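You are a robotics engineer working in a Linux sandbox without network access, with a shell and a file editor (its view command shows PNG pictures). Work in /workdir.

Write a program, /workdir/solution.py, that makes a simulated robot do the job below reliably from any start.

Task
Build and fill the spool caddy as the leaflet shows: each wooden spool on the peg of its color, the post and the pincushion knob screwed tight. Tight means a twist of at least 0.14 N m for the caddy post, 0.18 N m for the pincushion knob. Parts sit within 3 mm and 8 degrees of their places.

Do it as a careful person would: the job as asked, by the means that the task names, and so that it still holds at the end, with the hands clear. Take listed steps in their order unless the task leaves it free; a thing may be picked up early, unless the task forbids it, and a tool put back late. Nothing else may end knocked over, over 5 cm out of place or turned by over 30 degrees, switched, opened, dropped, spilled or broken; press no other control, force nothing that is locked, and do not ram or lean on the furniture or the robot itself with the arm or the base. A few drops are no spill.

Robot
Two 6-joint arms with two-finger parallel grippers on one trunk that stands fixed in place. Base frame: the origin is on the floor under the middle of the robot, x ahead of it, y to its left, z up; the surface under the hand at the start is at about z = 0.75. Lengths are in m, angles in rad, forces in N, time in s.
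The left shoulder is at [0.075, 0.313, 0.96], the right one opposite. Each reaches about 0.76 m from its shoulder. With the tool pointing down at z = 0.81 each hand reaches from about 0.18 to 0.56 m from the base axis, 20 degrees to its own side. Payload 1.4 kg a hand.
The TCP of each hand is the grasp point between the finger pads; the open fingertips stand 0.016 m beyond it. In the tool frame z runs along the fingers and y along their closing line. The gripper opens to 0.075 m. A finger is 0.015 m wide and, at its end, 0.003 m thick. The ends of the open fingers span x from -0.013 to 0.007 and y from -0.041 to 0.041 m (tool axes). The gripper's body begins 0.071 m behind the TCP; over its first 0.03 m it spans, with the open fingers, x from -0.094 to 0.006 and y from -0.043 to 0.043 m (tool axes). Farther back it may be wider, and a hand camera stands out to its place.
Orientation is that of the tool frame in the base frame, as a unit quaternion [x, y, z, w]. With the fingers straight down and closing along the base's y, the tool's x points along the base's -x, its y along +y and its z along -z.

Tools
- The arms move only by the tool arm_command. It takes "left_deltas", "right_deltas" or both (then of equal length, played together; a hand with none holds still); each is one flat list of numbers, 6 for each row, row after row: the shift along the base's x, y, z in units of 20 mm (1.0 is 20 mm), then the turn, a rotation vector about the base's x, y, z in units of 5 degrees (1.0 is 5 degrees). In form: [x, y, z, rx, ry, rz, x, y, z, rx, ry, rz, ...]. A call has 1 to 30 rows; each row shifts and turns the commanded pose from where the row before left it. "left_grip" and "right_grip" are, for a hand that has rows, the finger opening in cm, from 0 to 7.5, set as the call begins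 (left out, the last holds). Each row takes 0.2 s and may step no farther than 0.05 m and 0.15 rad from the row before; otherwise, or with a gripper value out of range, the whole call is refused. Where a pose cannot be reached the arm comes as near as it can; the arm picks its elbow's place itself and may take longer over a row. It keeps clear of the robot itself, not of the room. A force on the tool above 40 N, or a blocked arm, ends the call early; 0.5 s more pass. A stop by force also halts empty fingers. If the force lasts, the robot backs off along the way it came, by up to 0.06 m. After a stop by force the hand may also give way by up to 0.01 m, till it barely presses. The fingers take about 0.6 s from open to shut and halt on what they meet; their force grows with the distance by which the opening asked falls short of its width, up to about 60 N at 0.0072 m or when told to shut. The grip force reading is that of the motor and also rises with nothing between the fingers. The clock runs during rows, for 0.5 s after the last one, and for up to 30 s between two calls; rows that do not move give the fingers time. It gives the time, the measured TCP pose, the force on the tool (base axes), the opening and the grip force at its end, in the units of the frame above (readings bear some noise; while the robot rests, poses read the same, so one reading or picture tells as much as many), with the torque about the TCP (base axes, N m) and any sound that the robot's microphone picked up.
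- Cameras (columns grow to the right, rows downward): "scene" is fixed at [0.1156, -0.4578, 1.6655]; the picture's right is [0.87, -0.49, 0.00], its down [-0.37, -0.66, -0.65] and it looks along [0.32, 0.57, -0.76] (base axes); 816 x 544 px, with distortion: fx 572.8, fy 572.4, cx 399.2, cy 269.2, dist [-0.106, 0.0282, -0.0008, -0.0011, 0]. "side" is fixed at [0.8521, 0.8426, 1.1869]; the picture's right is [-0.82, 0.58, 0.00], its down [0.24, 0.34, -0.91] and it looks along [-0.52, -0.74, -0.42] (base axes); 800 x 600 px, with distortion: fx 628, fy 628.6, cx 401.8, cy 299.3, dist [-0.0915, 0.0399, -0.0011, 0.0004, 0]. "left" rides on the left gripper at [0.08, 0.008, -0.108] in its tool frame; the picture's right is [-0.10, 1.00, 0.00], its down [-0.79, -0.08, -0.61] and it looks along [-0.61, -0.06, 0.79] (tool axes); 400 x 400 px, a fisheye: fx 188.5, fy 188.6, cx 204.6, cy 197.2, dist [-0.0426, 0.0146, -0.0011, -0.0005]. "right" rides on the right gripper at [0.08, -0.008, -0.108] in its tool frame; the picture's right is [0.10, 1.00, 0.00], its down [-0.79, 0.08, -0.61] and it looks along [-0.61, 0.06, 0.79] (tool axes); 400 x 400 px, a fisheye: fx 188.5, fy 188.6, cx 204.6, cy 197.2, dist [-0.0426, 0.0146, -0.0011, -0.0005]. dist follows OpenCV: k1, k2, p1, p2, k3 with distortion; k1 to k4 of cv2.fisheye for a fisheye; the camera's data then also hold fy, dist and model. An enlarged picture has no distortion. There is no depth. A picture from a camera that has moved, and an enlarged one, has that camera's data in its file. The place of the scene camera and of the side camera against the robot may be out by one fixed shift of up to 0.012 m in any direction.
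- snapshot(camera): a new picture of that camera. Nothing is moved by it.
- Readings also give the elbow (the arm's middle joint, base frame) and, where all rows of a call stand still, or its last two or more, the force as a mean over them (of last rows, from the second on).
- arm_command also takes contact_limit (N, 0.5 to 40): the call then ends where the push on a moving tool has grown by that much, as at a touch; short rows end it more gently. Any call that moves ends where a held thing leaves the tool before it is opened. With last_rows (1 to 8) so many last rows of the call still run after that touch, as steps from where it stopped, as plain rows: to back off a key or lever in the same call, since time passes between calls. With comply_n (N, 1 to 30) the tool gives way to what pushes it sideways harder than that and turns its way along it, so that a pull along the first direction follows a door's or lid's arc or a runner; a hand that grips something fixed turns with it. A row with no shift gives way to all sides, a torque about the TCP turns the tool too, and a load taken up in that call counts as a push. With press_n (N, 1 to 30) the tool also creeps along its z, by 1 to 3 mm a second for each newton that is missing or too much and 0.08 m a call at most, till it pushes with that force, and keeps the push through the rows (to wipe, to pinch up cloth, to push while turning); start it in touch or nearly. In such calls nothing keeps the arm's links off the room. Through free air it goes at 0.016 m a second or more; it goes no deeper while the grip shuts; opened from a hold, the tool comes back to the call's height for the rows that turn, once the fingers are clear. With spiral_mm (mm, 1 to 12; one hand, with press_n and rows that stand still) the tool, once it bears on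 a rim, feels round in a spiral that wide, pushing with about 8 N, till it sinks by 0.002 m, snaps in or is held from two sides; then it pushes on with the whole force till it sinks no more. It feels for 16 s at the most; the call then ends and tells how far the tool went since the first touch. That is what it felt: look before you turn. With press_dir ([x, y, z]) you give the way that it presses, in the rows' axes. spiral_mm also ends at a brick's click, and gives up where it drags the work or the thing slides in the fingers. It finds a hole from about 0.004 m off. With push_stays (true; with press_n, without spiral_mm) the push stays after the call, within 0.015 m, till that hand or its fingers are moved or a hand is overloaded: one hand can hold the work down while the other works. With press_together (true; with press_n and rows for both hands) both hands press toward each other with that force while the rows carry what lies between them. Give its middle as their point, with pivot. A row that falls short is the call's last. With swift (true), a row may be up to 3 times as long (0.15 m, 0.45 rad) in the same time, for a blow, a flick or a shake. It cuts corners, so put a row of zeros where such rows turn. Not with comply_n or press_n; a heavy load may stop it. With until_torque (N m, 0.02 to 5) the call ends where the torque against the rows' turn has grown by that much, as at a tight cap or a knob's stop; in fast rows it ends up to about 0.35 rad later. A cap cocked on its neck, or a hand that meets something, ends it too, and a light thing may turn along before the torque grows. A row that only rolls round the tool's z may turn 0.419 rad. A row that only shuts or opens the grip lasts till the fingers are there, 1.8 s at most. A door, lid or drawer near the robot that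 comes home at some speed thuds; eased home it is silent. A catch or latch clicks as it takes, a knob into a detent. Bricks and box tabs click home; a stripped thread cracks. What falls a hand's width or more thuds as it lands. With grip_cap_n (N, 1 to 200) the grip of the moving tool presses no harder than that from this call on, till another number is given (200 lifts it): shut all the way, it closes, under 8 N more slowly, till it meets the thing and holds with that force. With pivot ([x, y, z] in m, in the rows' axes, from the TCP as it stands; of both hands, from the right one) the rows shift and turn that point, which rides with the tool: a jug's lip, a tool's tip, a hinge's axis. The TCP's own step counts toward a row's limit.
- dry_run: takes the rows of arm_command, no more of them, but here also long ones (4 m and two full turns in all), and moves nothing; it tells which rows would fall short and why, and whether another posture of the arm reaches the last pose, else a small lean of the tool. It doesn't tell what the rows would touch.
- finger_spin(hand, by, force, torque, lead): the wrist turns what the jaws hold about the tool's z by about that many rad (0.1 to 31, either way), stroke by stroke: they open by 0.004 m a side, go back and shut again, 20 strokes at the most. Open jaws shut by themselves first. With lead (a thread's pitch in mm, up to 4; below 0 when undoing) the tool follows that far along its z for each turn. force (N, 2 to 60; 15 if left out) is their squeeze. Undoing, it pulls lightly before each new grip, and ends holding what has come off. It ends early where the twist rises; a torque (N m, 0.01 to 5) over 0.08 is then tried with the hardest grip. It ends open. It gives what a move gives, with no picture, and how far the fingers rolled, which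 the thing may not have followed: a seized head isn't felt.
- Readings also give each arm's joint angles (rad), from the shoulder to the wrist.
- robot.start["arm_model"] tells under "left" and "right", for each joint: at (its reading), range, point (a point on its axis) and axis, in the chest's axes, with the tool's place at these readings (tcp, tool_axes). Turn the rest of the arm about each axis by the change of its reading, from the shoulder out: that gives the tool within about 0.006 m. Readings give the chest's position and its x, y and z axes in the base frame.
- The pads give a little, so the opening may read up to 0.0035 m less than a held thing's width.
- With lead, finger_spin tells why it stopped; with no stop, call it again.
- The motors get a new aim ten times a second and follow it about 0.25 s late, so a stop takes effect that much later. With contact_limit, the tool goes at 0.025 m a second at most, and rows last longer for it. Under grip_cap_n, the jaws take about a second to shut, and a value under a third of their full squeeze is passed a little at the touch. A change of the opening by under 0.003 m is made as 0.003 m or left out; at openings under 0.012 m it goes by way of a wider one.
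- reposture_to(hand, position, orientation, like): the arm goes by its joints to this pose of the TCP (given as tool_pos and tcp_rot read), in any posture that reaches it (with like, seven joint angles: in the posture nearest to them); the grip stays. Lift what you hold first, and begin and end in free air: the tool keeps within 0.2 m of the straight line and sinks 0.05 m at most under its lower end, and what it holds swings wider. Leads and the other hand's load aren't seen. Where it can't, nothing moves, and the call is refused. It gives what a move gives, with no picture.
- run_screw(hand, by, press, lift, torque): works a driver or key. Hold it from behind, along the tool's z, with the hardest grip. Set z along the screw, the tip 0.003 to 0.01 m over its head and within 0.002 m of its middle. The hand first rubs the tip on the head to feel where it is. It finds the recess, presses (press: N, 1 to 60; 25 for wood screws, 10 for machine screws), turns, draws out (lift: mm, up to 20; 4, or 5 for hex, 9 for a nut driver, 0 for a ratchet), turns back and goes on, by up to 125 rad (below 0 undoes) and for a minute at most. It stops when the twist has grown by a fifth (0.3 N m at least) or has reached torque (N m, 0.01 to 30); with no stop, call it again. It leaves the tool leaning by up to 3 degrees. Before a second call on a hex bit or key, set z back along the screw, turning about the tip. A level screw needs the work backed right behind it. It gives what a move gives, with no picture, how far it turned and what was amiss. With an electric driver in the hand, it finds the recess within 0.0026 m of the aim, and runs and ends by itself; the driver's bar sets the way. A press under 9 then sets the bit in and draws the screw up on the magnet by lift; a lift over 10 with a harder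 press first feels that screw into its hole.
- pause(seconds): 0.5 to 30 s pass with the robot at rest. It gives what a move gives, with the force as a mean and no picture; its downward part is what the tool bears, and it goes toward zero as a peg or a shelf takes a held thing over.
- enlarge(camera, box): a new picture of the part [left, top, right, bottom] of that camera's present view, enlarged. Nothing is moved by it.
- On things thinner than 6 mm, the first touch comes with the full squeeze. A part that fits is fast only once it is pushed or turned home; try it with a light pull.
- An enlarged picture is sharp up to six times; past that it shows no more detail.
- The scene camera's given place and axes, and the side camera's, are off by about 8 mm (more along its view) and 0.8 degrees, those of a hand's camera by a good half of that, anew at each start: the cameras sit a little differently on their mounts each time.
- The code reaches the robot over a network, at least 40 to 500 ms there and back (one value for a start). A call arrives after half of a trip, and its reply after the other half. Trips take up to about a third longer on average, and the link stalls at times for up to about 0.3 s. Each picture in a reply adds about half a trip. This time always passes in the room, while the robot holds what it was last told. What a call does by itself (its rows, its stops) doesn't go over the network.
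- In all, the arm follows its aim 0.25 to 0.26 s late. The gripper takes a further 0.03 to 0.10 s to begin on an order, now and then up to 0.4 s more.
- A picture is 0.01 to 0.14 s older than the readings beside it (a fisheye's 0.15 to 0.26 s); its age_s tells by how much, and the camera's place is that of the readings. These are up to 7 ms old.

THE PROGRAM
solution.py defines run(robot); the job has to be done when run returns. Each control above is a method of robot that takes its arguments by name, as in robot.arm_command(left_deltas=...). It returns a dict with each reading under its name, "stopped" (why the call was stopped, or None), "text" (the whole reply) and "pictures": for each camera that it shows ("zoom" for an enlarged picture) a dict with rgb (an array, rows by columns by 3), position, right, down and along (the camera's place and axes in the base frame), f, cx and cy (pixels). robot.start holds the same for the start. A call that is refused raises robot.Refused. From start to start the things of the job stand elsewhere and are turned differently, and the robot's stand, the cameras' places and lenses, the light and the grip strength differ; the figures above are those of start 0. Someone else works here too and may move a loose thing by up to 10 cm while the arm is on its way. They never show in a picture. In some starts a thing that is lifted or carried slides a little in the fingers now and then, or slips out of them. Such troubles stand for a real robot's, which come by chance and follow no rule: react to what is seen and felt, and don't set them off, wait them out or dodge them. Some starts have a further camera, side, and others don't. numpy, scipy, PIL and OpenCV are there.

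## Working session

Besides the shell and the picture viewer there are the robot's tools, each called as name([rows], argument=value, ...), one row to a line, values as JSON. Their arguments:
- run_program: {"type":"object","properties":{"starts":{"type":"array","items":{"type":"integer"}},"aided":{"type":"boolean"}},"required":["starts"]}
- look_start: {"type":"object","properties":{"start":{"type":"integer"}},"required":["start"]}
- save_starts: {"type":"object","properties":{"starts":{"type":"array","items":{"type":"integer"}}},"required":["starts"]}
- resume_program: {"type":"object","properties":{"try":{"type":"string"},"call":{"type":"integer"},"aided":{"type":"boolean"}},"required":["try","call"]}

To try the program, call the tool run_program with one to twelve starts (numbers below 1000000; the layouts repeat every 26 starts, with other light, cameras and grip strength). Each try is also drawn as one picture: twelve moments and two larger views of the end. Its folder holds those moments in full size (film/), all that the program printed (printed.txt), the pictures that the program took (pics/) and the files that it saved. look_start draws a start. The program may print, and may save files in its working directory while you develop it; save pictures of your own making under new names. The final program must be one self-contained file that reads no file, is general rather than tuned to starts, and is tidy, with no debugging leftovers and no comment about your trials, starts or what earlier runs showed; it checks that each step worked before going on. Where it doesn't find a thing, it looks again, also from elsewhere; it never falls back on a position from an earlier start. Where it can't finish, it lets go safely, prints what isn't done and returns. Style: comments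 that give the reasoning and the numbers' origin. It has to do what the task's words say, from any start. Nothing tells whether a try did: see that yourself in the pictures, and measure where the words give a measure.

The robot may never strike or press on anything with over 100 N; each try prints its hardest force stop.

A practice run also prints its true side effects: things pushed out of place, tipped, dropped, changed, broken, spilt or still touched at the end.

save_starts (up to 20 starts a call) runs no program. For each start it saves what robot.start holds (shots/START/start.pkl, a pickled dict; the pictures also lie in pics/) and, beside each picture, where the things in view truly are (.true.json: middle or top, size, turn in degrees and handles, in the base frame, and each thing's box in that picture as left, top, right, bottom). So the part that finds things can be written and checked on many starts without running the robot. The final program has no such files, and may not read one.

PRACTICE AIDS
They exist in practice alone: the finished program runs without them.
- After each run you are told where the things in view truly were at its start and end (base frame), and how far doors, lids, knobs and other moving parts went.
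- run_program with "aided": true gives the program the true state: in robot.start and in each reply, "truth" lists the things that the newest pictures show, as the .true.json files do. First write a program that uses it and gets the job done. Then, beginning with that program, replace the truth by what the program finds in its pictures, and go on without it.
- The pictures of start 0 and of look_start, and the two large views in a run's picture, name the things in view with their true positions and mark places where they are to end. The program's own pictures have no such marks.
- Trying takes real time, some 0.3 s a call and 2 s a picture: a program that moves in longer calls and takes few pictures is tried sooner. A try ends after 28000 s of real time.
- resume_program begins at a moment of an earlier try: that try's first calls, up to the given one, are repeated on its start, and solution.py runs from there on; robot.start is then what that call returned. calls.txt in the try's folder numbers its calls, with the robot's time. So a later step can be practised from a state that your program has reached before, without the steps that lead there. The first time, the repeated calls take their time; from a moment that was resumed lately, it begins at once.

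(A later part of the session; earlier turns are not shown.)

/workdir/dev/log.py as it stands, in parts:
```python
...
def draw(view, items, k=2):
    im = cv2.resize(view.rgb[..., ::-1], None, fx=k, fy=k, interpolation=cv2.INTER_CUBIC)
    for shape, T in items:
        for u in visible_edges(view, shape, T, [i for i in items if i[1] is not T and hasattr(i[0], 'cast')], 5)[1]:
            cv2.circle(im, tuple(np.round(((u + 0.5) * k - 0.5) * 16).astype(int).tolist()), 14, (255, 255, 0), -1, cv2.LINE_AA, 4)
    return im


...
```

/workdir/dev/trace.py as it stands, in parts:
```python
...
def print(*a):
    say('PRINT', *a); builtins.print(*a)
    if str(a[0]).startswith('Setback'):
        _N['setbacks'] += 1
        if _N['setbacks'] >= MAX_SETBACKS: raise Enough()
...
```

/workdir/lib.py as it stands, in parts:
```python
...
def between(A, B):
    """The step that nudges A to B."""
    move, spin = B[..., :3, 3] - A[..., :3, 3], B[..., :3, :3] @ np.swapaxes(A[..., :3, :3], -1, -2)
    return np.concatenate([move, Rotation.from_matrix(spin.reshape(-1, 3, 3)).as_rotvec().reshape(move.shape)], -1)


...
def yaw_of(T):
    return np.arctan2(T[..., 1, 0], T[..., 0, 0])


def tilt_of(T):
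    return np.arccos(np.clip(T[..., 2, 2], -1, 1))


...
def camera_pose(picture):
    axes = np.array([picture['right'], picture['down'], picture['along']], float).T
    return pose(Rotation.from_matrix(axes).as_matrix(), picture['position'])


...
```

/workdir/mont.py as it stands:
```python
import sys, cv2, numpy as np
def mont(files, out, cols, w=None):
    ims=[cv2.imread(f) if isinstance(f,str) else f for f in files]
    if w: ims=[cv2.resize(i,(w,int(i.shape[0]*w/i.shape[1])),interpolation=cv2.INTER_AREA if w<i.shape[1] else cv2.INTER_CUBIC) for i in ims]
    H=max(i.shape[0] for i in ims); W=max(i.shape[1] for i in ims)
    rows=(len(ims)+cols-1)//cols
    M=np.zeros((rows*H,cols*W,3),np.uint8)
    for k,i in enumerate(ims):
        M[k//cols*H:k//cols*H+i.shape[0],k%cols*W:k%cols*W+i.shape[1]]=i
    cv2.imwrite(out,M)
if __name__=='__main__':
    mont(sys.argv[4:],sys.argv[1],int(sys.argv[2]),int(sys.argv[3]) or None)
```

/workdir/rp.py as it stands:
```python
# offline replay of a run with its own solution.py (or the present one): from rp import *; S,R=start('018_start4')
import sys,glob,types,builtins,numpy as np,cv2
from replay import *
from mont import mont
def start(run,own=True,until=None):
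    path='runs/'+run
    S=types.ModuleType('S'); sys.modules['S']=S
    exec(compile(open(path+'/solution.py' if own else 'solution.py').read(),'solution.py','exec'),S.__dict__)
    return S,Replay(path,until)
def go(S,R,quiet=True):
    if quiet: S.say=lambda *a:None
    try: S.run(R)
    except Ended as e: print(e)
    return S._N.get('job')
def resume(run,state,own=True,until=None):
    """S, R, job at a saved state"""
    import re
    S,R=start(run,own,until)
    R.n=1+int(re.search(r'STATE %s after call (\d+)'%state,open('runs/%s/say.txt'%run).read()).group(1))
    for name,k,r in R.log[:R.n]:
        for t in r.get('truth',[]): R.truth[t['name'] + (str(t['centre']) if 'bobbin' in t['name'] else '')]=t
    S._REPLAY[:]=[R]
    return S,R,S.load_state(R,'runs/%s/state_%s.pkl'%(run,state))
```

run_program(starts=[146,148,150,151,154,155,137,142,152,132,133,153])

```text
start 146: the program ran to its end; ended at 1555 s after 824 calls; force stops 0; side effects: none; picture: runs/036_start146/film.png
truly, at the start (base frame, m): caddy base middle [0.525, 0.14, 0.775], turned -90.0 degrees; green wooden spool middle [0.506, 0.452, 0.779], turned 6.0 degrees; white wooden spool middle [0.47, 0.365, 0.779], turned 180.0 degrees; red wooden spool middle [0.54, 0.277, 0.779], turned 145.0 degrees; purple wooden spool middle [0.448, 0.422, 0.779], turned 7.0 degrees; yellow wooden spool middle [0.53, 0.365, 0.779], turned 180.0 degrees; blue wooden spool middle [0.589, 0.513, 0.77], turned 61.0 degrees; orange wooden spool middle [0.624, 0.395, 0.779], turned 102.0 degrees; upper caddy tier middle [0.498, -0.055, 0.769], turned -90.0 degrees; pink-wound steel bobbin middle [0.515, -0.155, 0.765], turned 38.0 degrees; pink-wound steel bobbin middle [0.534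, -0.207, 0.761], turned -62.0 degrees; pink-wound steel bobbin middle [0.587, -0.227, 0.756], turned -22.0 degrees; brass thimble middle [0.397, -0.246, 0.761], turned -3.0 degrees; caddy post middle [0.637, 0.277, 0.764], turned -10.0 degrees; pincushion knob middle [0.605, -0.055, 0.781], turned 180.0 degrees; spool board middle [0.53, 0.365, 0.754], turned -90.0 degrees
truly, at the end (base frame, m): caddy base middle [0.526, 0.143, 0.775], turned -93.0 degrees; green wooden spool middle [0.584, 0.113, 0.79], turned 102.0 degrees; white wooden spool middle [0.488, 0.197, 0.79], turned 136.0 degrees; red wooden spool middle [0.461, 0.146, 0.79], turned 113.0 degrees; purple wooden spool middle [0.544, 0.207, 0.79], turned -35.0 degrees; yellow wooden spool middle [0.537, 0.079, 0.79], turned -81.0 degrees; blue wooden spool middle [0.587, 0.169, 0.79], turned -12.0 degrees; orange wooden spool middle [0.483, 0.094, 0.79], turned -100.0 degrees; upper caddy tier middle [0.525, 0.143, 0.861], turned -93.0 degrees; pink-wound steel bobbin middle [0.551, 0.114, 0.863], turned 167.0 degrees; pink-wound steel bobbin middle [0.554, 0.169, 0.863], turned -123.0 degrees; pink-wound steel bobbin middle [0.5, 0.171, 0.863], turned -86.0 degrees; brass thimble middle [0.499, 0.118, 0.868], turned 17.0 degrees; caddy post middle [0.526, 0.143, 0.825], turned -178.0 degrees; pincushion knob middle [0.526, 0.143, 0.89], turned 163.0 degrees; spool board middle [0.519, 0.377, 0.754], turned -89.0 degrees
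Setback: no hand can get at the caddy post.
The caddy is built and filled.

start 148: the program ran to its end; ended at 1743 s after 1034 calls; force stops 0; side effects: none; picture: runs/036_start148/film.png
truly, at the start (base frame, m): caddy base middle [0.544, 0.173, 0.775], turned -86.0 degrees; green wooden spool middle [0.447, 0.473, 0.779], turned 112.0 degrees; white wooden spool middle [0.47, 0.415, 0.779], turned 180.0 degrees; red wooden spool middle [0.534, 0.327, 0.779], turned -111.0 degrees; purple wooden spool middle [0.53, 0.475, 0.779], turned 180.0 degrees; yellow wooden spool middle [0.53, 0.415, 0.779], turned 180.0 degrees; blue wooden spool middle [0.348, 0.138, 0.77], turned -8.0 degrees; orange wooden spool middle [0.348, 0.275, 0.77], turned -10.0 degrees; upper caddy tier middle [0.498, -0.005, 0.769], turned -90.0 degrees; pink-wound steel bobbin middle [0.441, -0.101, 0.765], turned -16.0 degrees; pink-wound steel bobbin middle [0.515, -0.105, 0.765], turned 180.0 degrees; pink-wound steel bobbin middle [0.369, -0.156, 0.756], turned -128.0 degrees; brass thimble middle [0.593, -0.04, 0.77], turned -80.0 degrees; caddy post middle [0.66, 0.408, 0.764], turned 4.0 degrees; pincushion knob middle [0.563, -0.149, 0.781], turned -175.0 degrees; spool board middle [0.53, 0.415, 0.754], turned -90.0 degrees
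truly, at the end (base frame, m): caddy base middle [0.543, 0.174, 0.775], turned -90.0 degrees; green wooden spool middle [0.603, 0.146, 0.79], turned -174.0 degrees; white wooden spool middle [0.502, 0.225, 0.79], turned -87.0 degrees; red wooden spool middle [0.478, 0.174, 0.79], turned -9.0 degrees; purple wooden spool middle [0.557, 0.238, 0.79], turned -101.0 degrees; yellow wooden spool middle [0.558, 0.11, 0.79], turned -89.0 degrees; blue wooden spool middle [0.603, 0.203, 0.79], turned 134.0 degrees; orange wooden spool middle [0.502, 0.123, 0.79], turned 132.0 degrees; upper caddy tier middle [0.544, 0.174, 0.861], turned 0.0 degrees; pink-wound steel bobbin middle [0.571, 0.201, 0.863], turned -96.0 degrees; pink-wound steel bobbin middle [0.571, 0.146, 0.863], turned -70.0 degrees; pink-wound steel bobbin middle [0.517, 0.201, 0.863], turned 154.0 degrees; brass thimble middle [0.516, 0.146, 0.868], turned 25.0 degrees; caddy post middle [0.543, 0.174, 0.825], turned -124.0 degrees; pincushion knob middle [0.543, 0.174, 0.89], turned -54.0 degrees; spool board middle [0.53, 0.415, 0.754], turned -90.0 degrees
Setback: the left arm was stopped: stopped in row 7 (left hand): the held thing left the tool; the commanded pose is now the measured one.
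Setback: the bobbin cannot be lined up with its peg.
The caddy is built and filled.

start 150: the program ran to its end; ended at 1626 s after 781 calls; force stops 0; side effects: none; picture: runs/036_start150/film.png
truly, at the start (base frame, m): caddy base middle [0.528, 0.093, 0.775], turned -91.0 degrees; green wooden spool middle [0.528, 0.376, 0.779], turned 48.0 degrees; white wooden spool middle [0.473, 0.324, 0.779], turned 179.0 degrees; red wooden spool middle [0.388, 0.245, 0.77], turned -132.0 degrees; purple wooden spool middle [0.536, 0.453, 0.764], turned -7.0 degrees; yellow wooden spool middle [0.533, 0.323, 0.779], turned 179.0 degrees; blue wooden spool middle [0.405, 0.406, 0.77], turned -69.0 degrees; orange wooden spool middle [0.673, 0.349, 0.77], turned -134.0 degrees; upper caddy tier middle [0.498, -0.105, 0.769], turned -90.0 degrees; pink-wound steel bobbin middle [0.532, -0.186, 0.765], turned 57.0 degrees; pink-wound steel bobbin middle [0.502, -0.236, 0.765], turned -8.0 degrees; pink-wound steel bobbin middle [0.61, -0.257, 0.761], turned 129.0 degrees; brass thimble middle [0.524, -0.318, 0.761], turned 159.0 degrees; caddy post middle [0.587, 0.283, 0.773], turned -175.0 degrees; pincushion knob middle [0.733, -0.179, 0.772], turned -119.0 degrees; spool board middle [0.533, 0.323, 0.754], turned -91.0 degrees
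truly, at the end (base frame, m): caddy base middle [0.532, 0.092, 0.775], turned -95.0 degrees; green wooden spool middle [0.588, 0.059, 0.79], turned 96.0 degrees; white wooden spool middle [0.495, 0.146, 0.79], turned -133.0 degrees; red wooden spool middle [0.466, 0.097, 0.79], turned -48.0 degrees; purple wooden spool middle [0.552, 0.155, 0.79], turned -127.0 degrees; yellow wooden spool middle [0.541, 0.027, 0.79], turned -115.0 degrees; blue wooden spool middle [0.593, 0.116, 0.79], turned 19.0 degrees; orange wooden spool middle [0.486, 0.045, 0.79], turned -58.0 degrees; upper caddy tier middle [0.531, 0.092, 0.861], turned 86.0 degrees; pink-wound steel bobbin middle [0.561, 0.118, 0.863], turned -7.0 degrees; pink-wound steel bobbin middle [0.556, 0.063, 0.863], turned 110.0 degrees; pink-wound steel bobbin middle [0.506, 0.122, 0.863], turned -21.0 degrees; brass thimble middle [0.502, 0.067, 0.868], turned -157.0 degrees; caddy post middle [0.532, 0.092, 0.825], turned 73.0 degrees; pincushion knob middle [0.532, 0.092, 0.89], turned 21.0 degrees; spool board middle [0.533, 0.323, 0.754], turned -91.0 degrees
The caddy is built and filled.

start 151: the program ran to its end; ended at 1586 s after 858 calls; force stops 0; side effects: none; picture: runs/036_start151/film.png
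truly, at the start (base frame, m): caddy base middle [0.527, -0.117, 0.775], turned -90.0 degrees; green wooden spool middle [0.473, 0.246, 0.764], turned 4.0 degrees; white wooden spool middle [0.47, 0.115, 0.779], turned 180.0 degrees; red wooden spool middle [0.418, 0.281, 0.77], turned 176.0 degrees; purple wooden spool middle [0.53, 0.175, 0.779], turned 180.0 degrees; yellow wooden spool middle [0.53, 0.115, 0.779], turned 180.0 degrees; blue wooden spool middle [0.653, 0.075, 0.773], turned 108.0 degrees; orange wooden spool middle [0.685, 0.198, 0.77], turned -94.0 degrees; upper caddy tier middle [0.498, -0.305, 0.769], turned -90.0 degrees; pink-wound steel bobbin middle [0.511, -0.389, 0.765], turned 73.0 degrees; pink-wound steel bobbin middle [0.458, -0.44, 0.765], turned -92.0 degrees; pink-wound steel bobbin middle [0.64, -0.487, 0.756], turned 142.0 degrees; brass thimble middle [0.384, -0.186, 0.761], turned -106.0 degrees; caddy post middle [0.627, 0.255, 0.764], turned -145.0 degrees; pincushion knob middle [0.594, -0.296, 0.781], turned -172.0 degrees; bobbin board middle [0.54, -0.345, 0.758], turned -90.0 degrees
truly, at the end (base frame, m): caddy base middle [0.527, -0.114, 0.775], turned -93.0 degrees; green wooden spool middle [0.584, -0.145, 0.79], turned 15.0 degrees; white wooden spool middle [0.489, -0.06, 0.79], turned -82.0 degrees; red wooden spool middle [0.461, -0.111, 0.79], turned -105.0 degrees; purple wooden spool middle [0.545, -0.051, 0.79], turned -81.0 degrees; yellow wooden spool middle [0.538, -0.178, 0.79], turned -71.0 degrees; blue wooden spool middle [0.588, -0.088, 0.79], turned 32.0 degrees; orange wooden spool middle [0.484, -0.163, 0.79], turned -8.0 degrees; upper caddy tier middle [0.527, -0.114, 0.861], turned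 87.0 degrees; pink-wound steel bobbin middle [0.556, -0.088, 0.863], turned -37.0 degrees; pink-wound steel bobbin middle [0.501, -0.085, 0.863], turned -125.0 degrees; pink-wound steel bobbin middle [0.553, -0.143, 0.863], turned -72.0 degrees; brass thimble middle [0.498, -0.14, 0.868], turned -10.0 degrees; caddy post middle [0.527, -0.114, 0.825], turned 121.0 degrees; pincushion knob middle [0.527, -0.114, 0.89], turned -49.0 degrees; bobbin board middle [0.54, -0.345, 0.758], turned -90.0 degrees
The caddy is built and filled.

start 154: the program ran to its end; ended at 1898 s after 874 calls; force stops 0; side effects: none; picture: runs/036_start154/film.png
truly, at the start (base frame, m): caddy base middle [0.534, 0.035, 0.775], turned -81.0 degrees; green wooden spool middle [0.47, 0.325, 0.779], turned 180.0 degrees; white wooden spool middle [0.47, 0.265, 0.779], turned 180.0 degrees; red wooden spool middle [0.333, 0.188, 0.77], turned -148.0 degrees; purple wooden spool middle [0.483, 0.382, 0.77], turned 71.0 degrees; yellow wooden spool middle [0.53, 0.265, 0.779], turned 180.0 degrees; blue wooden spool middle [0.615, 0.33, 0.779], turned -145.0 degrees; orange wooden spool middle [0.548, 0.315, 0.779], turned 112.0 degrees; upper caddy tier middle [0.498, -0.155, 0.769], turned -90.0 degrees; pink-wound steel bobbin middle [0.462, -0.284, 0.765], turned 164.0 degrees; pink-wound steel bobbin middle [0.504, -0.244, 0.765], turned -6.0 degrees; pink-wound steel bobbin middle [0.381, -0.33, 0.756], turned -130.0 degrees; brass thimble middle [0.403, -0.198, 0.761], turned -24.0 degrees; caddy post middle [0.659, 0.364, 0.764], turned 166.0 degrees; pincushion knob middle [0.711, -0.296, 0.772], turned -147.0 degrees; bobbin board middle [0.54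, -0.195, 0.758], turned -90.0 degrees
truly, at the end (base frame, m): caddy base middle [0.534, 0.044, 0.775], turned -82.0 degrees; green wooden spool middle [0.597, 0.025, 0.79], turned -122.0 degrees; white wooden spool middle [0.486, 0.089, 0.79], turned -133.0 degrees; red wooden spool middle [0.469, 0.035, 0.79], turned -106.0 degrees; purple wooden spool middle [0.539, 0.11, 0.79], turned 71.0 degrees; yellow wooden spool middle [0.558, -0.017, 0.79], turned -140.0 degrees; blue wooden spool middle [0.588, 0.081, 0.79], turned -9.0 degrees; orange wooden spool middle [0.501, -0.012, 0.79], turned 139.0 degrees; upper caddy tier middle [0.534, 0.044, 0.861], turned 10.0 degrees; pink-wound steel bobbin middle [0.566, 0.022, 0.863], turned -45.0 degrees; pink-wound steel bobbin middle [0.503, 0.067, 0.863], turned -42.0 degrees; pink-wound steel bobbin middle [0.557, 0.076, 0.863], turned 98.0 degrees; brass thimble middle [0.511, 0.012, 0.868], turned 6.0 degrees; caddy post middle [0.534, 0.044, 0.825], turned 163.0 degrees; pincushion knob middle [0.534, 0.044, 0.89], turned -20.0 degrees; spool board middle [0.529, 0.265, 0.754], turned -90.0 degrees
The caddy is built and filled.

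start 155: the program ran to its end; ended at 1650 s after 806 calls; force stops 0; side effects: none; picture: runs/036_start155/film.png
truly, at the start (base frame, m): caddy base middle [0.512, 0.096, 0.775], turned -90.0 degrees; green wooden spool middle [0.471, 0.393, 0.779], turned 36.0 degrees; white wooden spool middle [0.478, 0.309, 0.779], turned -176.0 degrees; red wooden spool middle [0.612, 0.229, 0.779], turned 150.0 degrees; purple wooden spool middle [0.533, 0.373, 0.779], turned -176.0 degrees; yellow wooden spool middle [0.538, 0.313, 0.779], turned -176.0 degrees; blue wooden spool middle [0.49, 0.444, 0.77], turned 178.0 degrees; orange wooden spool middle [0.623, 0.304, 0.779], turned 120.0 degrees; upper caddy tier middle [0.575, -0.095, 0.769], turned 43.0 degrees; pink-wound steel bobbin middle [0.465, -0.205, 0.765], turned -180.0 degrees; pink-wound steel bobbin middle [0.518, -0.241, 0.765], turned 7.0 degrees; pink-wound steel bobbin middle [0.334, 0.038, 0.756], turned -75.0 degrees; brass thimble middle [0.641, -0.317, 0.761], turned 146.0 degrees; caddy post middle [0.54, 0.467, 0.764], turned -27.0 degrees; pincushion knob middle [0.572, -0.304, 0.772], turned -124.0 degrees; spool board middle [0.538, 0.313, 0.754], turned -86.0 degrees
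truly, at the end (base frame, m): caddy base middle [0.513, 0.097, 0.775], turned -91.0 degrees; green wooden spool middle [0.571, 0.068, 0.79], turned 117.0 degrees; white wooden spool middle [0.472, 0.149, 0.79], turned -76.0 degrees; red wooden spool middle [0.446, 0.098, 0.79], turned -99.0 degrees; purple wooden spool middle [0.528, 0.161, 0.79], turned -82.0 degrees; yellow wooden spool middle [0.526, 0.033, 0.79], turned -77.0 degrees; blue wooden spool middle [0.573, 0.125, 0.79], turned -95.0 degrees; orange wooden spool middle [0.471, 0.046, 0.79], turned -130.0 degrees; upper caddy tier middle [0.513, 0.097, 0.861], turned 179.0 degrees; pink-wound steel bobbin middle [0.54, 0.069, 0.863], turned -60.0 degrees; pink-wound steel bobbin middle [0.486, 0.125, 0.863], turned -53.0 degrees; pink-wound steel bobbin middle [0.542, 0.123, 0.863], turned -155.0 degrees; brass thimble middle [0.486, 0.071, 0.868], turned -137.0 degrees; caddy post middle [0.513, 0.097, 0.825], turned -140.0 degrees; pincushion knob middle [0.513, 0.097, 0.89], turned 30.0 degrees; spool board middle [0.538, 0.313, 0.754], turned -86.0 degrees
The caddy is built and filled.

start 137: the program ran to its end; ended at 1821 s after 1216 calls; force stops 0; side effects: none; picture: runs/036_start137/film.png
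truly, at the start (base frame, m): caddy base middle [0.522, 0.18, 0.775], turned -8.0 degrees; green wooden spool middle [0.47, 0.475, 0.779], turned 180.0 degrees; white wooden spool middle [0.456, 0.422, 0.779], turned 65.0 degrees; red wooden spool middle [0.441, 0.339, 0.779], turned 49.0 degrees; purple wooden spool middle [0.53, 0.475, 0.779], turned 180.0 degrees; yellow wooden spool middle [0.519, 0.394, 0.779], turned -140.0 degrees; blue wooden spool middle [0.506, 0.338, 0.779], turned -73.0 degrees; orange wooden spool middle [0.284, 0.422, 0.77], turned 84.0 degrees; upper caddy tier middle [0.498, -0.005, 0.769], turned -90.0 degrees; pink-wound steel bobbin middle [0.458, -0.13, 0.765], turned -22.0 degrees; pink-wound steel bobbin middle [0.515, -0.105, 0.765], turned 180.0 degrees; pink-wound steel bobbin middle [0.55, -0.163, 0.76], turned 177.0 degrees; brass thimble middle [0.306, 0.21, 0.761], turned -53.0 degrees; caddy post middle [0.594, 0.449, 0.773], turned -105.0 degrees; pincushion knob middle [0.694, -0.149, 0.772], turned -153.0 degrees; spool board middle [0.53, 0.415, 0.754], turned -90.0 degrees
truly, at the end (base frame, m): caddy base middle [0.525, 0.178, 0.775], turned -12.0 degrees; green wooden spool middle [0.565, 0.23, 0.79], turned 6.0 degrees; white wooden spool middle [0.466, 0.149, 0.79], turned 147.0 degrees; red wooden spool middle [0.511, 0.114, 0.79], turned 148.0 degrees; purple wooden spool middle [0.465, 0.206, 0.79], turned -121.0 degrees; yellow wooden spool middle [0.591, 0.179, 0.79], turned -33.0 degrees; blue wooden spool middle [0.509, 0.242, 0.79], turned 26.0 degrees; orange wooden spool middle [0.566, 0.128, 0.79], turned 89.0 degrees; upper caddy tier middle [0.525, 0.178, 0.861], turned -12.0 degrees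; pink-wound steel bobbin middle [0.504, 0.21, 0.863], turned -103.0 degrees; pink-wound steel bobbin middle [0.558, 0.199, 0.863], turned 78.0 degrees; pink-wound steel bobbin middle [0.493, 0.157, 0.863], turned -108.0 degrees; brass thimble middle [0.546, 0.145, 0.868], turned 6.0 degrees; caddy post middle [0.525, 0.178, 0.825], turned -102.0 degrees; pincushion knob middle [0.525, 0.178, 0.89], turned -30.0 degrees; spool board middle [0.53, 0.415, 0.754], turned -90.0 degrees
Setback: the fingers missed the green spool.
Setback: the fingers missed the yellow spool.
Setback: the fingers missed the red spool.
Setback: the fingers missed the blue spool.
The caddy is built and filled.

start 142: the program ran to its end; ended at 1662 s after 909 calls; force stops 0; side effects: none; picture: runs/036_start142/film.png
truly, at the start (base frame, m): caddy base middle [0.52, 0.293, 0.775], turned -45.0 degrees; green wooden spool middle [0.23, 0.478, 0.77], turned 175.0 degrees; white wooden spool middle [0.322, 0.414, 0.779], turned -135.0 degrees; red wooden spool middle [0.428, 0.571, 0.77], turned -132.0 degrees; purple wooden spool middle [0.299, 0.494, 0.779], turned 43.0 degrees; yellow wooden spool middle [0.364, 0.456, 0.779], turned -135.0 degrees; blue wooden spool middle [0.437, 0.406, 0.779], turned 122.0 degrees; orange wooden spool middle [0.354, 0.299, 0.77], turned 138.0 degrees; upper caddy tier middle [0.639, 0.136, 0.769], turned -45.0 degrees; pink-wound steel bobbin middle [0.709, -0.019, 0.76], turned -144.0 degrees; pink-wound steel bobbin middle [0.695, 0.083, 0.765], turned -124.0 degrees; pink-wound steel bobbin middle [0.696, 0.242, 0.765], turned -122.0 degrees; brass thimble middle [0.534, 0.116, 0.761], turned -63.0 degrees; caddy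 post middle [0.493, 0.482, 0.764], turned 35.0 degrees; pincushion knob middle [0.444, 0.113, 0.772], turned -111.0 degrees; spool board middle [0.364, 0.456, 0.754], turned -45.0 degrees
truly, at the end (base frame, m): caddy base middle [0.518, 0.298, 0.775], turned -49.0 degrees; green wooden spool middle [0.581, 0.316, 0.79], turned -166.0 degrees; white wooden spool middle [0.453, 0.311, 0.79], turned -22.0 degrees; red wooden spool middle [0.468, 0.255, 0.79], turned -60.0 degrees; purple wooden spool middle [0.486, 0.357, 0.79], turned 113.0 degrees; yellow wooden spool middle [0.572, 0.26, 0.79], turned -54.0 degrees; blue wooden spool middle [0.544, 0.359, 0.79], turned -106.0 degrees; orange wooden spool middle [0.521, 0.233, 0.79], turned -131.0 degrees; upper caddy tier middle [0.518, 0.299, 0.861], turned 130.0 degrees; pink-wound steel bobbin middle [0.479, 0.302, 0.863], turned -62.0 degrees; pink-wound steel bobbin middle [0.556, 0.295, 0.863], turned 83.0 degrees; pink-wound steel bobbin middle [0.521, 0.337, 0.863], turned -170.0 degrees; brass thimble middle [0.515, 0.259, 0.868], turned 39.0 degrees; caddy post middle [0.518, 0.298, 0.825], turned -124.0 degrees; pincushion knob middle [0.518, 0.298, 0.89], turned 2.0 degrees; spool board middle [0.364, 0.456, 0.754], turned -45.0 degrees
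Setback: the fingers missed the green spool.
Setback: no hand can get at the bobbin.
Setback: the bobbin sits badly in the hand.
The caddy is built and filled.

start 152: the program ran to its end; ended at 1756 s after 930 calls; force stops 0; side effects: none; picture: runs/036_start152/film.png
truly, at the start (base frame, m): caddy base middle [0.523, 0.058, 0.775], turned -94.0 degrees; green wooden spool middle [0.47, 0.325, 0.779], turned 180.0 degrees; white wooden spool middle [0.476, 0.281, 0.779], turned 83.0 degrees; red wooden spool middle [0.394, 0.392, 0.77], turned -63.0 degrees; purple wooden spool middle [0.53, 0.345, 0.779], turned 15.0 degrees; yellow wooden spool middle [0.53, 0.265, 0.779], turned 180.0 degrees; blue wooden spool middle [0.404, 0.208, 0.764], turned 82.0 degrees; orange wooden spool middle [0.482, 0.42, 0.77], turned -66.0 degrees; upper caddy tier middle [0.498, -0.155, 0.769], turned -90.0 degrees; pink-wound steel bobbin middle [0.523, -0.314, 0.76], turned 176.0 degrees; pink-wound steel bobbin middle [0.503, -0.262, 0.765], turned -109.0 degrees; pink-wound steel bobbin middle [0.437, -0.299, 0.765], turned 51.0 degrees; brass thimble middle [0.757, -0.289, 0.761], turned 152.0 degrees; caddy post middle [0.636, 0.26, 0.768], turned -64.0 degrees; pincushion knob middle [0.492, -0.373, 0.772], turned 130.0 degrees; spool board middle [0.53, 0.265, 0.754], turned -90.0 degrees
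truly, at the end (base frame, m): caddy base middle [0.525, 0.063, 0.775], turned -97.0 degrees; green wooden spool middle [0.581, 0.028, 0.79], turned -73.0 degrees; white wooden spool middle [0.49, 0.119, 0.79], turned 130.0 degrees; red wooden spool middle [0.459, 0.071, 0.79], turned 10.0 degrees; purple wooden spool middle [0.546, 0.124, 0.79], turned 61.0 degrees; yellow wooden spool middle [0.532, -0.003, 0.79], turned -96.0 degrees; blue wooden spool middle [0.587, 0.085, 0.79], turned 115.0 degrees; orange wooden spool middle [0.478, 0.017, 0.79], turned 10.0 degrees; upper caddy tier middle [0.525, 0.062, 0.861], turned 83.0 degrees; pink-wound steel bobbin middle [0.556, 0.086, 0.863], turned 33.0 degrees; pink-wound steel bobbin middle [0.501, 0.093, 0.863], turned -165.0 degrees; pink-wound steel bobbin middle [0.549, 0.032, 0.863], turned 175.0 degrees; brass thimble middle [0.494, 0.039, 0.868], turned -168.0 degrees; caddy post middle [0.525, 0.063, 0.825], turned 139.0 degrees; pincushion knob middle [0.525, 0.063, 0.89], turned -39.0 degrees; spool board middle [0.531, 0.265, 0.754], turned -90.0 degrees
The caddy is built and filled.

start 132: the program ran to its end; ended at 1470 s after 802 calls; force stops 0; side effects: none; picture: runs/036_start132/film.png
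truly, at the start (base frame, m): caddy base middle [0.548, 0.098, 0.775], turned -86.0 degrees; green wooden spool middle [0.453, 0.385, 0.779], turned 154.0 degrees; white wooden spool middle [0.441, 0.324, 0.779], turned 154.0 degrees; red wooden spool middle [0.332, 0.242, 0.77], turned -31.0 degrees; purple wooden spool middle [0.532, 0.348, 0.779], turned -164.0 degrees; yellow wooden spool middle [0.531, 0.295, 0.779], turned 15.0 degrees; blue wooden spool middle [0.646, 0.254, 0.772], turned 73.0 degrees; orange wooden spool middle [0.654, 0.392, 0.77], turned 94.0 degrees; upper caddy tier middle [0.498, -0.105, 0.769], turned -90.0 degrees; pink-wound steel bobbin middle [0.456, -0.195, 0.765], turned 88.0 degrees; pink-wound steel bobbin middle [0.515, -0.205, 0.765], turned -180.0 degrees; pink-wound steel bobbin middle [0.514, -0.327, 0.756], turned 112.0 degrees; brass thimble middle [0.719, -0.254, 0.761], turned 137.0 degrees; caddy post middle [0.608, 0.442, 0.764], turned 106.0 degrees; pincushion knob middle [0.611, -0.062, 0.781], turned -54.0 degrees; spool board middle [0.53, 0.315, 0.754], turned -90.0 degrees
truly, at the end (base frame, m): caddy base middle [0.552, 0.106, 0.775], turned -89.0 degrees; green wooden spool middle [0.612, 0.079, 0.79], turned -123.0 degrees; white wooden spool middle [0.509, 0.156, 0.79], turned -155.0 degrees; red wooden spool middle [0.486, 0.105, 0.79], turned 119.0 degrees; purple wooden spool middle [0.564, 0.17, 0.79], turned -32.0 degrees; yellow wooden spool middle [0.567, 0.042, 0.79], turned 107.0 degrees; blue wooden spool middle [0.61, 0.136, 0.79], turned 152.0 degrees; orange wooden spool middle [0.511, 0.054, 0.79], turned -166.0 degrees; upper caddy tier middle [0.551, 0.106, 0.861], turned 2.0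 degrees; pink-wound steel bobbin middle [0.579, 0.079, 0.863], turned -79.0 degrees; pink-wound steel bobbin middle [0.578, 0.134, 0.863], turned 31.0 degrees; pink-wound steel bobbin middle [0.523, 0.132, 0.863], turned 64.0 degrees; brass thimble middle [0.524, 0.078, 0.868], turned 159.0 degrees; caddy post middle [0.552, 0.106, 0.825], turned 95.0 degrees; pincushion knob middle [0.552, 0.106, 0.89], turned 74.0 degrees; spool board middle [0.53, 0.315, 0.754], turned -90.0 degrees
The caddy is built and filled.

start 133: the program ran to its end; ended at 1843 s after 965 calls; force stops 0; side effects: none; picture: runs/036_start133/film.png
truly, at the start (base frame, m): caddy base middle [0.549, 0.089, 0.775], turned -83.0 degrees; green wooden spool middle [0.45, 0.449, 0.764], turned 0.0 degrees; white wooden spool middle [0.47, 0.315, 0.779], turned 180.0 degrees; red wooden spool middle [0.311, 0.132, 0.77], turned 20.0 degrees; purple wooden spool middle [0.53, 0.375, 0.779], turned 180.0 degrees; yellow wooden spool middle [0.535, 0.33, 0.779], turned -88.0 degrees; blue wooden spool middle [0.32, 0.229, 0.77], turned -173.0 degrees; orange wooden spool middle [0.768, 0.338, 0.77], turned 170.0 degrees; upper caddy tier middle [0.498, -0.105, 0.769], turned -90.0 degrees; pink-wound steel bobbin middle [0.506, -0.24, 0.765], turned 119.0 degrees; pink-wound steel bobbin middle [0.525, -0.189, 0.765], turned -132.0 degrees; pink-wound steel bobbin middle [0.31, -0.027, 0.756], turned -35.0 degrees; brass thimble middle [0.637, -0.237, 0.77], turned -13.0 degrees; caddy post middle [0.57, 0.507, 0.764], turned 87.0 degrees; pincushion knob middle [0.377, -0.268, 0.772], turned 75.0 degrees; bobbin board middle [0.54, -0.145, 0.758], turned -90.0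 degrees
truly, at the end (base frame, m): caddy base middle [0.555, 0.098, 0.775], turned -83.0 degrees; green wooden spool middle [0.618, 0.077, 0.79], turned -39.0 degrees; white wooden spool middle [0.508, 0.144, 0.79], turned -125.0 degrees; red wooden spool middle [0.49, 0.09, 0.79], turned -172.0 degrees; purple wooden spool middle [0.562, 0.163, 0.79], turned -123.0 degrees; yellow wooden spool middle [0.578, 0.037, 0.79], turned -54.0 degrees; blue wooden spool middle [0.61, 0.134, 0.79], turned -84.0 degrees; orange wooden spool middle [0.521, 0.043, 0.79], turned -101.0 degrees; upper caddy tier middle [0.555, 0.098, 0.861], turned 8.0 degrees; pink-wound steel bobbin middle [0.579, 0.129, 0.863], turned -14.0 degrees; pink-wound steel bobbin middle [0.524, 0.121, 0.863], turned 174.0 degrees; pink-wound steel bobbin middle [0.586, 0.075, 0.863], turned 162.0 degrees; brass thimble middle [0.532, 0.067, 0.868], turned 16.0 degrees; caddy post middle [0.555, 0.098, 0.825], turned -112.0 degrees; pincushion knob middle [0.555, 0.098, 0.89], turned -152.0 degrees; spool board middle [0.53, 0.315, 0.754], turned -90.0 degrees
Setback: the green spool does not go onto its peg.
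The caddy is built and filled.

start 153: the program ran to its end; ended at 1543 s after 821 calls; force stops 0; side effects: none; picture: runs/036_start153/film.png
truly, at the start (base frame, m): caddy base middle [0.535, -0.015, 0.775], turned -89.0 degrees; green wooden spool middle [0.481, 0.305, 0.779], turned 6.0 degrees; white wooden spool middle [0.463, 0.197, 0.779], turned 87.0 degrees; red wooden spool middle [0.657, 0.343, 0.77], turned 175.0 degrees; purple wooden spool middle [0.533, 0.309, 0.779], turned 178.0 degrees; yellow wooden spool middle [0.53, 0.215, 0.779], turned 180.0 degrees; blue wooden spool middle [0.643, 0.249, 0.77], turned -136.0 degrees; orange wooden spool middle [0.366, 0.138, 0.77], turned -97.0 degrees; upper caddy tier middle [0.535, -0.198, 0.769], turned 115.0 degrees; pink-wound steel bobbin middle [0.465, -0.305, 0.765], turned 180.0 degrees; pink-wound steel bobbin middle [0.5, -0.314, 0.765], turned 178.0 degrees; pink-wound steel bobbin middle [0.402, -0.159, 0.756], turned 153.0 degrees; brass thimble middle [0.437, -0.26, 0.77], turned -116.0 degrees; caddy post middle [0.576, 0.132, 0.773], turned 59.0 degrees; pincushion knob middle [0.553, -0.413, 0.772], turned -152.0 degrees; bobbin board middle [0.54, -0.245, 0.758], turned -90.0 degrees
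truly, at the end (base frame, m): caddy base middle [0.541, -0.006, 0.775], turned -90.0 degrees; green wooden spool middle [0.6, -0.035, 0.79], turned 57.0 degrees; white wooden spool middle [0.5, 0.046, 0.79], turned 135.0 degrees; red wooden spool middle [0.475, -0.006, 0.79], turned -144.0 degrees; purple wooden spool middle [0.555, 0.058, 0.79], turned -180.0 degrees; yellow wooden spool middle [0.555, -0.07, 0.79], turned -140.0 degrees; blue wooden spool middle [0.6, 0.023, 0.79], turned -36.0 degrees; orange wooden spool middle [0.5, -0.057, 0.79], turned -46.0 degrees; upper caddy tier middle [0.54, -0.006, 0.861], turned -90.0 degrees; pink-wound steel bobbin middle [0.512, 0.022, 0.863], turned 132.0 degrees; pink-wound steel bobbin middle [0.568, 0.022, 0.863], turned 39.0 degrees; pink-wound steel bobbin middle [0.568, -0.033, 0.863], turned -86.0 degrees; brass thimble middle [0.512, -0.035, 0.868], turned -74.0 degrees; caddy post middle [0.541, -0.006, 0.825], turned 135.0 degrees; pincushion knob middle [0.541, -0.006, 0.89], turned -14.0 degrees; bobbin board middle [0.539, -0.245, 0.758], turned -90.0 degrees
The caddy is built and filled.
```

```bash
cd /workdir && ls runs/036_start137 && grep "calib" runs/036_start137/say.txt | cut -c1-200; ./sy 036 137 0 520 170 | grep -v "stroke"
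```

```text
calls.txt
film
film.png
log.pkl
pics
printed.txt
say.txt
solution.py
state_0.pkl
state_1.pkl
state_10.pkl
state_11.pkl
state_12.pkl
state_13.pkl
state_2.pkl
state_3.pkl
state_4.pkl
state_5.pkl
state_6.pkl
state_7.pkl
state_8.pkl
state_9.pkl
state_survey.pkl
[62 97] calib left 9 rms [0.3  0.24 0.32 0.05 0.05 0.03] offset [-11.89   0.08   2.33  -1.32  25.09 -33.33]
[62 97] calib right 9 rms [0.34 0.22 0.15 0.03 0.05 0.05] offset [  0.92   2.49  -6.12  33.09 -24.18  61.76]
[167 97] search None False post [594 446 774] t91; green [471 473 779] t0; yellow [519 391 779] t0; orange [311 451 770] t0; red [440 337 779] t0; white [456 420 779] t0;
[167 97] plan post [594 446 774] t91 left cost 2.68 seat pitch 50 open 44 q [0.11 1.07 -0.43 0.53 0.78 -1.01]
[176 169] hover [-1.53 -0.79 -0.15] [592 445 773] t91 REPLAN sunk 1.6
[176 169] plan post [592 445 773] t91 left cost 3.32 stage [0.36 0.16] t0 pitch 40 open 44 q [0.18 1.12 -0.62 0.72 0.61 -1.]
[187 206] hover [1.19 1.05 0.1] [593 446 773] t91 ok sunk 0.6
[188 222] down err [-1.86 0.68 -2.31] F [-2.1 0.3 2.4]
[191 226] held [0.31 0.14 -0.47] swing 0.3 open 22.4/15.0 sup 0.87
[194 236] held [0.13 0.37 -0.09] swing 0.2 open 22.4/15.0 sup 0.92
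[195 238] down err [0.94 -0.83 2.8] F [1.6 -1.3 4.2]
[197 242] plan post [360 160 805] t0 left cost 0.11 seat pitch 40 open 44 q [-0.45 0.14 1.03 -0.3 0.04 -0.06]
[203 256] hover [2.49 -0.39 0.] [362 160 805] t0 ok sunk -0.8
[204 260] down err [1.01 -0.67 1.26] F [0.7 1.6 4.9]
[207 263] held [-0.33 0.81 -0.48] swing 2.2 open 25.1/15.0 sup 0.75
[209 267] held [0.06 0.1 -0.07] swing 0.2 open 25.1/15.0 sup 0.72
[212 267] gauge [-0.71 0.89 27.9] lean [0.4 -1.88 0.] +++ sup 0.70
[216 270] gauge [1.26 -0.15 19.81] lean [0.09 0.23 0.] +++ sup 0.63
[218 274] aim 23:1.6@4 3:0.2@5 b [0.63 -0.9] s [0.37 0.53]
[219 275] enter OK 2:0.1@-5
[225 280] inspect [0.13 -0.18 3.26] lean [-0.01 -0.13 0.] +++ sup
[229 290] down err [0.81 1.09 1.82] F [0.5 1.4 3.7]
[293 454] inspect [0.04 -0.01 0.25] lean [-0. -0.08 0.] +++ sup
[293 454] plan green [503 511 779] t0 left cost 0.57 seat pitch 40 open 44 q [0.54 0.66 0.26 0.02 -0.34 0.46]
[305 463] hover [0. 0. 0.] [503 511 779] t0 ok sunk 0.0
[306 480] down err [0.34 0.58 0.59] F [-0.9 0.9 2.9]
[307 482] PRINT Setback: the fingers missed the green spool.
[353 487] search None True green [470 474 779] t0; yellow [555 428 779] t0; orange [311 451 770] t0; red [476 370 779] t0; white [489 456 779] t0; purple [565 512 779] t0
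[353 487] plan green [470 474 779] t0 left cost 0.94 seat pitch 40 open 44 q [0.59 0.77 -0.02 0.71 -0.71 1.45]
[365 511] hover [-0.78 -0.09 0.] [470 473 779] t0 ok sunk -0.4
[366 530] down err [0.64 0.04 1.56] F [-1. 1.3 3.5]
[369 533] held [-0.15 0.44 -0.72] swing 0.5 open 28.7/20.2 sup 0.72
[372 542] held [0.08 -0.04 -0.1] swing 0.2 open 28.7/20.2 sup 0.67
[375 542] gauge [2.32 -0.94 44.03] lean [-0.27 -0.37 0.] +++ sup 0.85
[377 546] aim 123:1.3@4 16:0.5@5 b [0.51 -0.29] s [0.3 0.17]
[378 548] enter OK 2:0.6@-6
[384 553] inspect [-0.26 -0.3 -0.29] lean [0.02 -0.05 0.] +++ sup
[384 553] plan yellow [555 428 779] t0 left cost 0.08 seat pitch 40 open 44 q [0.28 0.7 0.21 -0.04 -0.08 0.11]
[395 562] hover [0. 0. 0.] [555 428 779] t0 ok sunk 0.0
[396 585] down err [1.58 1.18 1.74] F [1. 1.4 4.4]
[397 586] PRINT Setback: the fingers missed the yellow spool.
[442 591] search None True yellow [518 392 779] t0; orange [311 451 770] t0; red [476 370 779] t0; white [489 456 779] t0; purple [565 512 779] t0; blue [543 371 779] t0;
[442 591] plan yellow [518 392 779] t0 left cost 1.07 seat pitch 35 open 44 q [0.29 0.63 0.24 0.19 -0.36 0.58]
[452 616] GONE purple [565 512 779] t0
[494 616] search None False yellow [518 392 779] t0; orange [311 451 770] t0; red [476 370 779] t0; white [489 456 779] t0; purple [529 473 779] t0; blue [543 371 779] t0
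[494 616] hover [-0.5 -0.49 0.] [518 392 779] t0 ok sunk -0.4
[495 656] down err [0.92 0.82 0.55] F [-1. -0.3 3.9]
[498 660] held [-0.33 0.55 -0.3] swing 0.5 open 28.7/20.7 sup 0.69
[500 665] held [0.16 0.03 -0.19] swing 0.1 open 28.7/20.7 sup 0.72
[503 665] gauge [-1.41 -1.25 43.85] lean [0.38 0.02 0.] +++ sup 0.63
[505 669] aim 236:3.3@3 23:0.2@5 b [2.34 -2.91] s [1.38 1.72]
[508 669] gauge [1.1 -0.21 33.57] lean [0.92 0.88 0.] +++ sup 0.65
[510 673] aim 3:1.6@7 36:0.3@5 b [2.34 -1.93] s [1.38 0.88]
[511 675] enter OK 2:0.5@-5
[517 680] inspect [0.32 -0.5 -0.28] lean [-0.01 -0.07 0.] +++ sup
[517 680] plan orange [311 451 770] t0 left cost 0.29 seat pitch 40 open 44 q [0.38 0.16 1.13 -0.29 0.4 -0.51]
```

View /workdir/runs/036_start137/film.png

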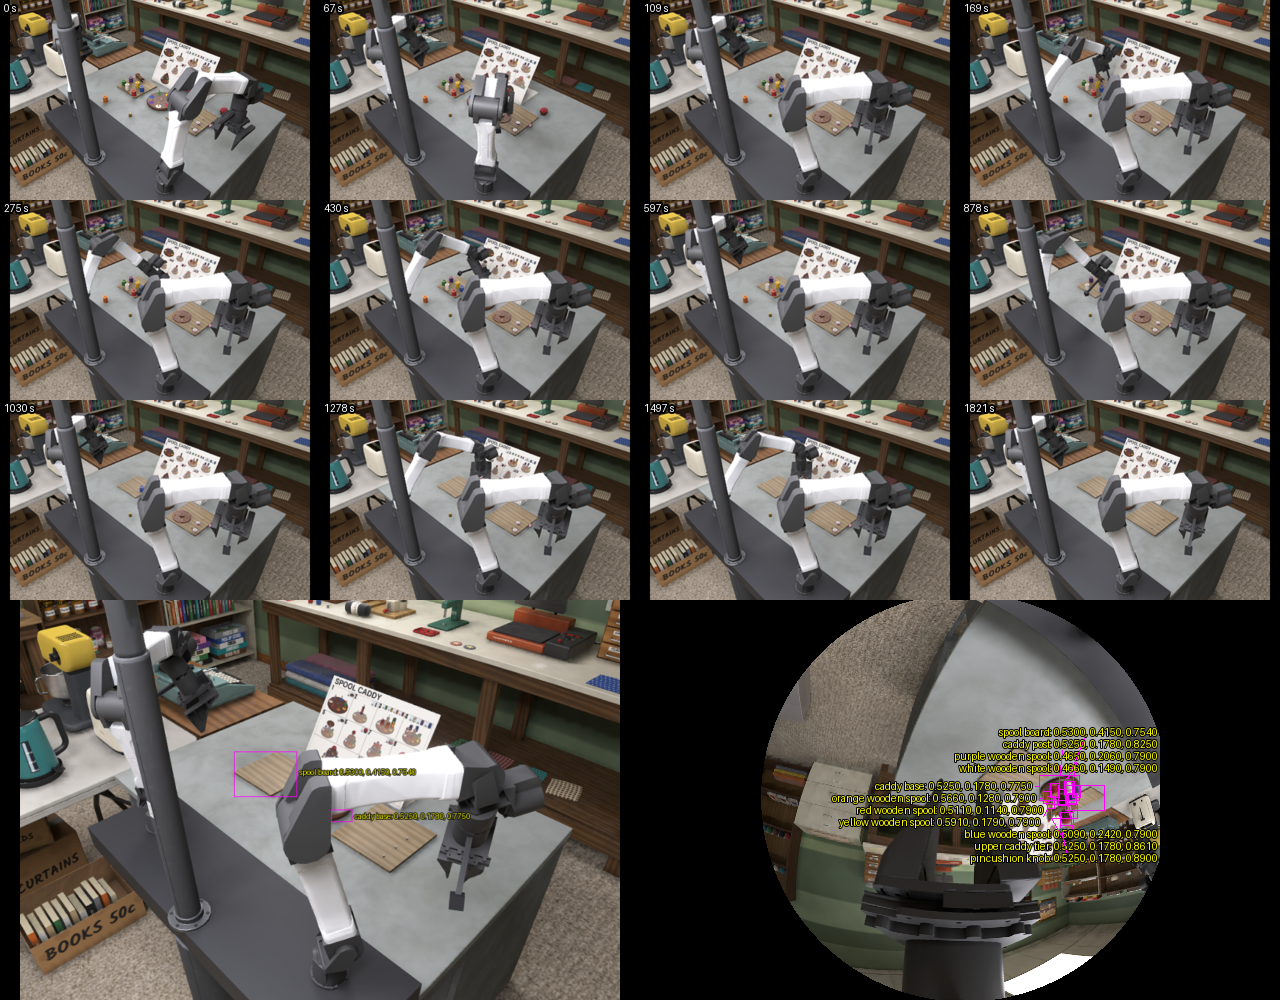

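```bash
cd /workdir && export OMP_NUM_THREADS=1 && grep overview runs/036_start137/say.txt | cut -c1-250; cat > t86.py <<'EOF'
from rp import *
run=sys.argv[1]
S,R=start(run,until=int(sys.argv[2]))
np.set_printoptions(precision=3,suppress=True,linewidth=200)
L=S.Lookout; osb=L.sight_base; ims=[]
def sb(s,name,radius=0.07):
    view,fit=osb(s,name,radius)
    if name in s.rig.fixed:
        print(R.n,'sight',name,fit and ('sup %.2f seen %.0f weak %.2f'%(fit.support,fit.seen,fit.weakest),fit.T[:3,3],'tilt %.1f yaw %.1f'%(S.tilt_of(fit.T)/S.DEG,S.yaw_of(fit.T)/S.DEG)),'sd',fit and np.sqrt(np.diag(np.linalg.inv(fit.information)))*S._U6,'cam off',S.between(S.camera_pose(s.rig.lenses[name]),s.rig.fixed[name])*S._U6)
        ims.append(S.draw(view,[(S.BASE,fit.T)] if fit else [],1))
    return view,fit
L.sight_base=sb
job=go(S,R)
for name in job.rig.fixed: print(name,S.between(S.camera_pose(job.rig.lenses[name]),job.rig.fixed[name])*S._U6)
mont(ims,'v/pics.png',4,400)
EOF
python3 t86.py 036_start137 70
```

```text
[16 7] overview base [516.74 169.12] -10.15 true [None, None] leaflet [656.99 187.16] -1.91 boards [[527.0, -57.0, 88, 0.105], [533.0, 404.0, 88, 0.095]] true []
[69 97] overview base [519.38 177.63] -8.53 true [None, None] leaflet [658.92 199.81] -0.24 boards [[536.0, -48.0, 0, 0.105], [529.0, 412.0, 0, 0.095]] true []
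7 sight scene None sd None cam off [0. 0. 0. 0. 0. 0.]
10 sight scene None sd None cam off [0. 0. 0. 0. 0. 0.]
15 sight side ('sup 0.90 seen 805 weak 0.87', array([0.528, 0.177, 0.764]), 'tilt 0.6 yaw -7.8') sd [0.057 0.325 0.163 0.032 0.031 0.028] cam off [0. 0. 0. 0. 0. 0.]
61 sight scene None sd None cam off [0. 0. 0. 0. 0. 0.]
62 sight side ('sup 0.89 seen 798 weak 0.87', array([0.517, 0.169, 0.75 ]), 'tilt 0.0 yaw -10.1') sd [0.047 0.334 0.17  0.033 0.031 0.029] cam off [20.432 -7.775 -6.641  0.559 -0.192 -2.356]
63 sight scene None sd None cam off [ 26.672 -15.195   0.      0.      0.      1.619]
68 sight side ('sup 0.89 seen 799 weak 0.87', array([0.519, 0.178, 0.75 ]), 'tilt 0.0 yaw -8.5') sd [0.055 0.329 0.168 0.033 0.031 0.029] cam off [ 0.01  -2.431 -6.641  0.562 -0.184 -0.737]
end of log at 70
scene [ 26.672 -15.195   0.      0.      0.      1.619]
side [ 0.08  -2.411 -6.807  0.549 -0.173 -0.734]
```

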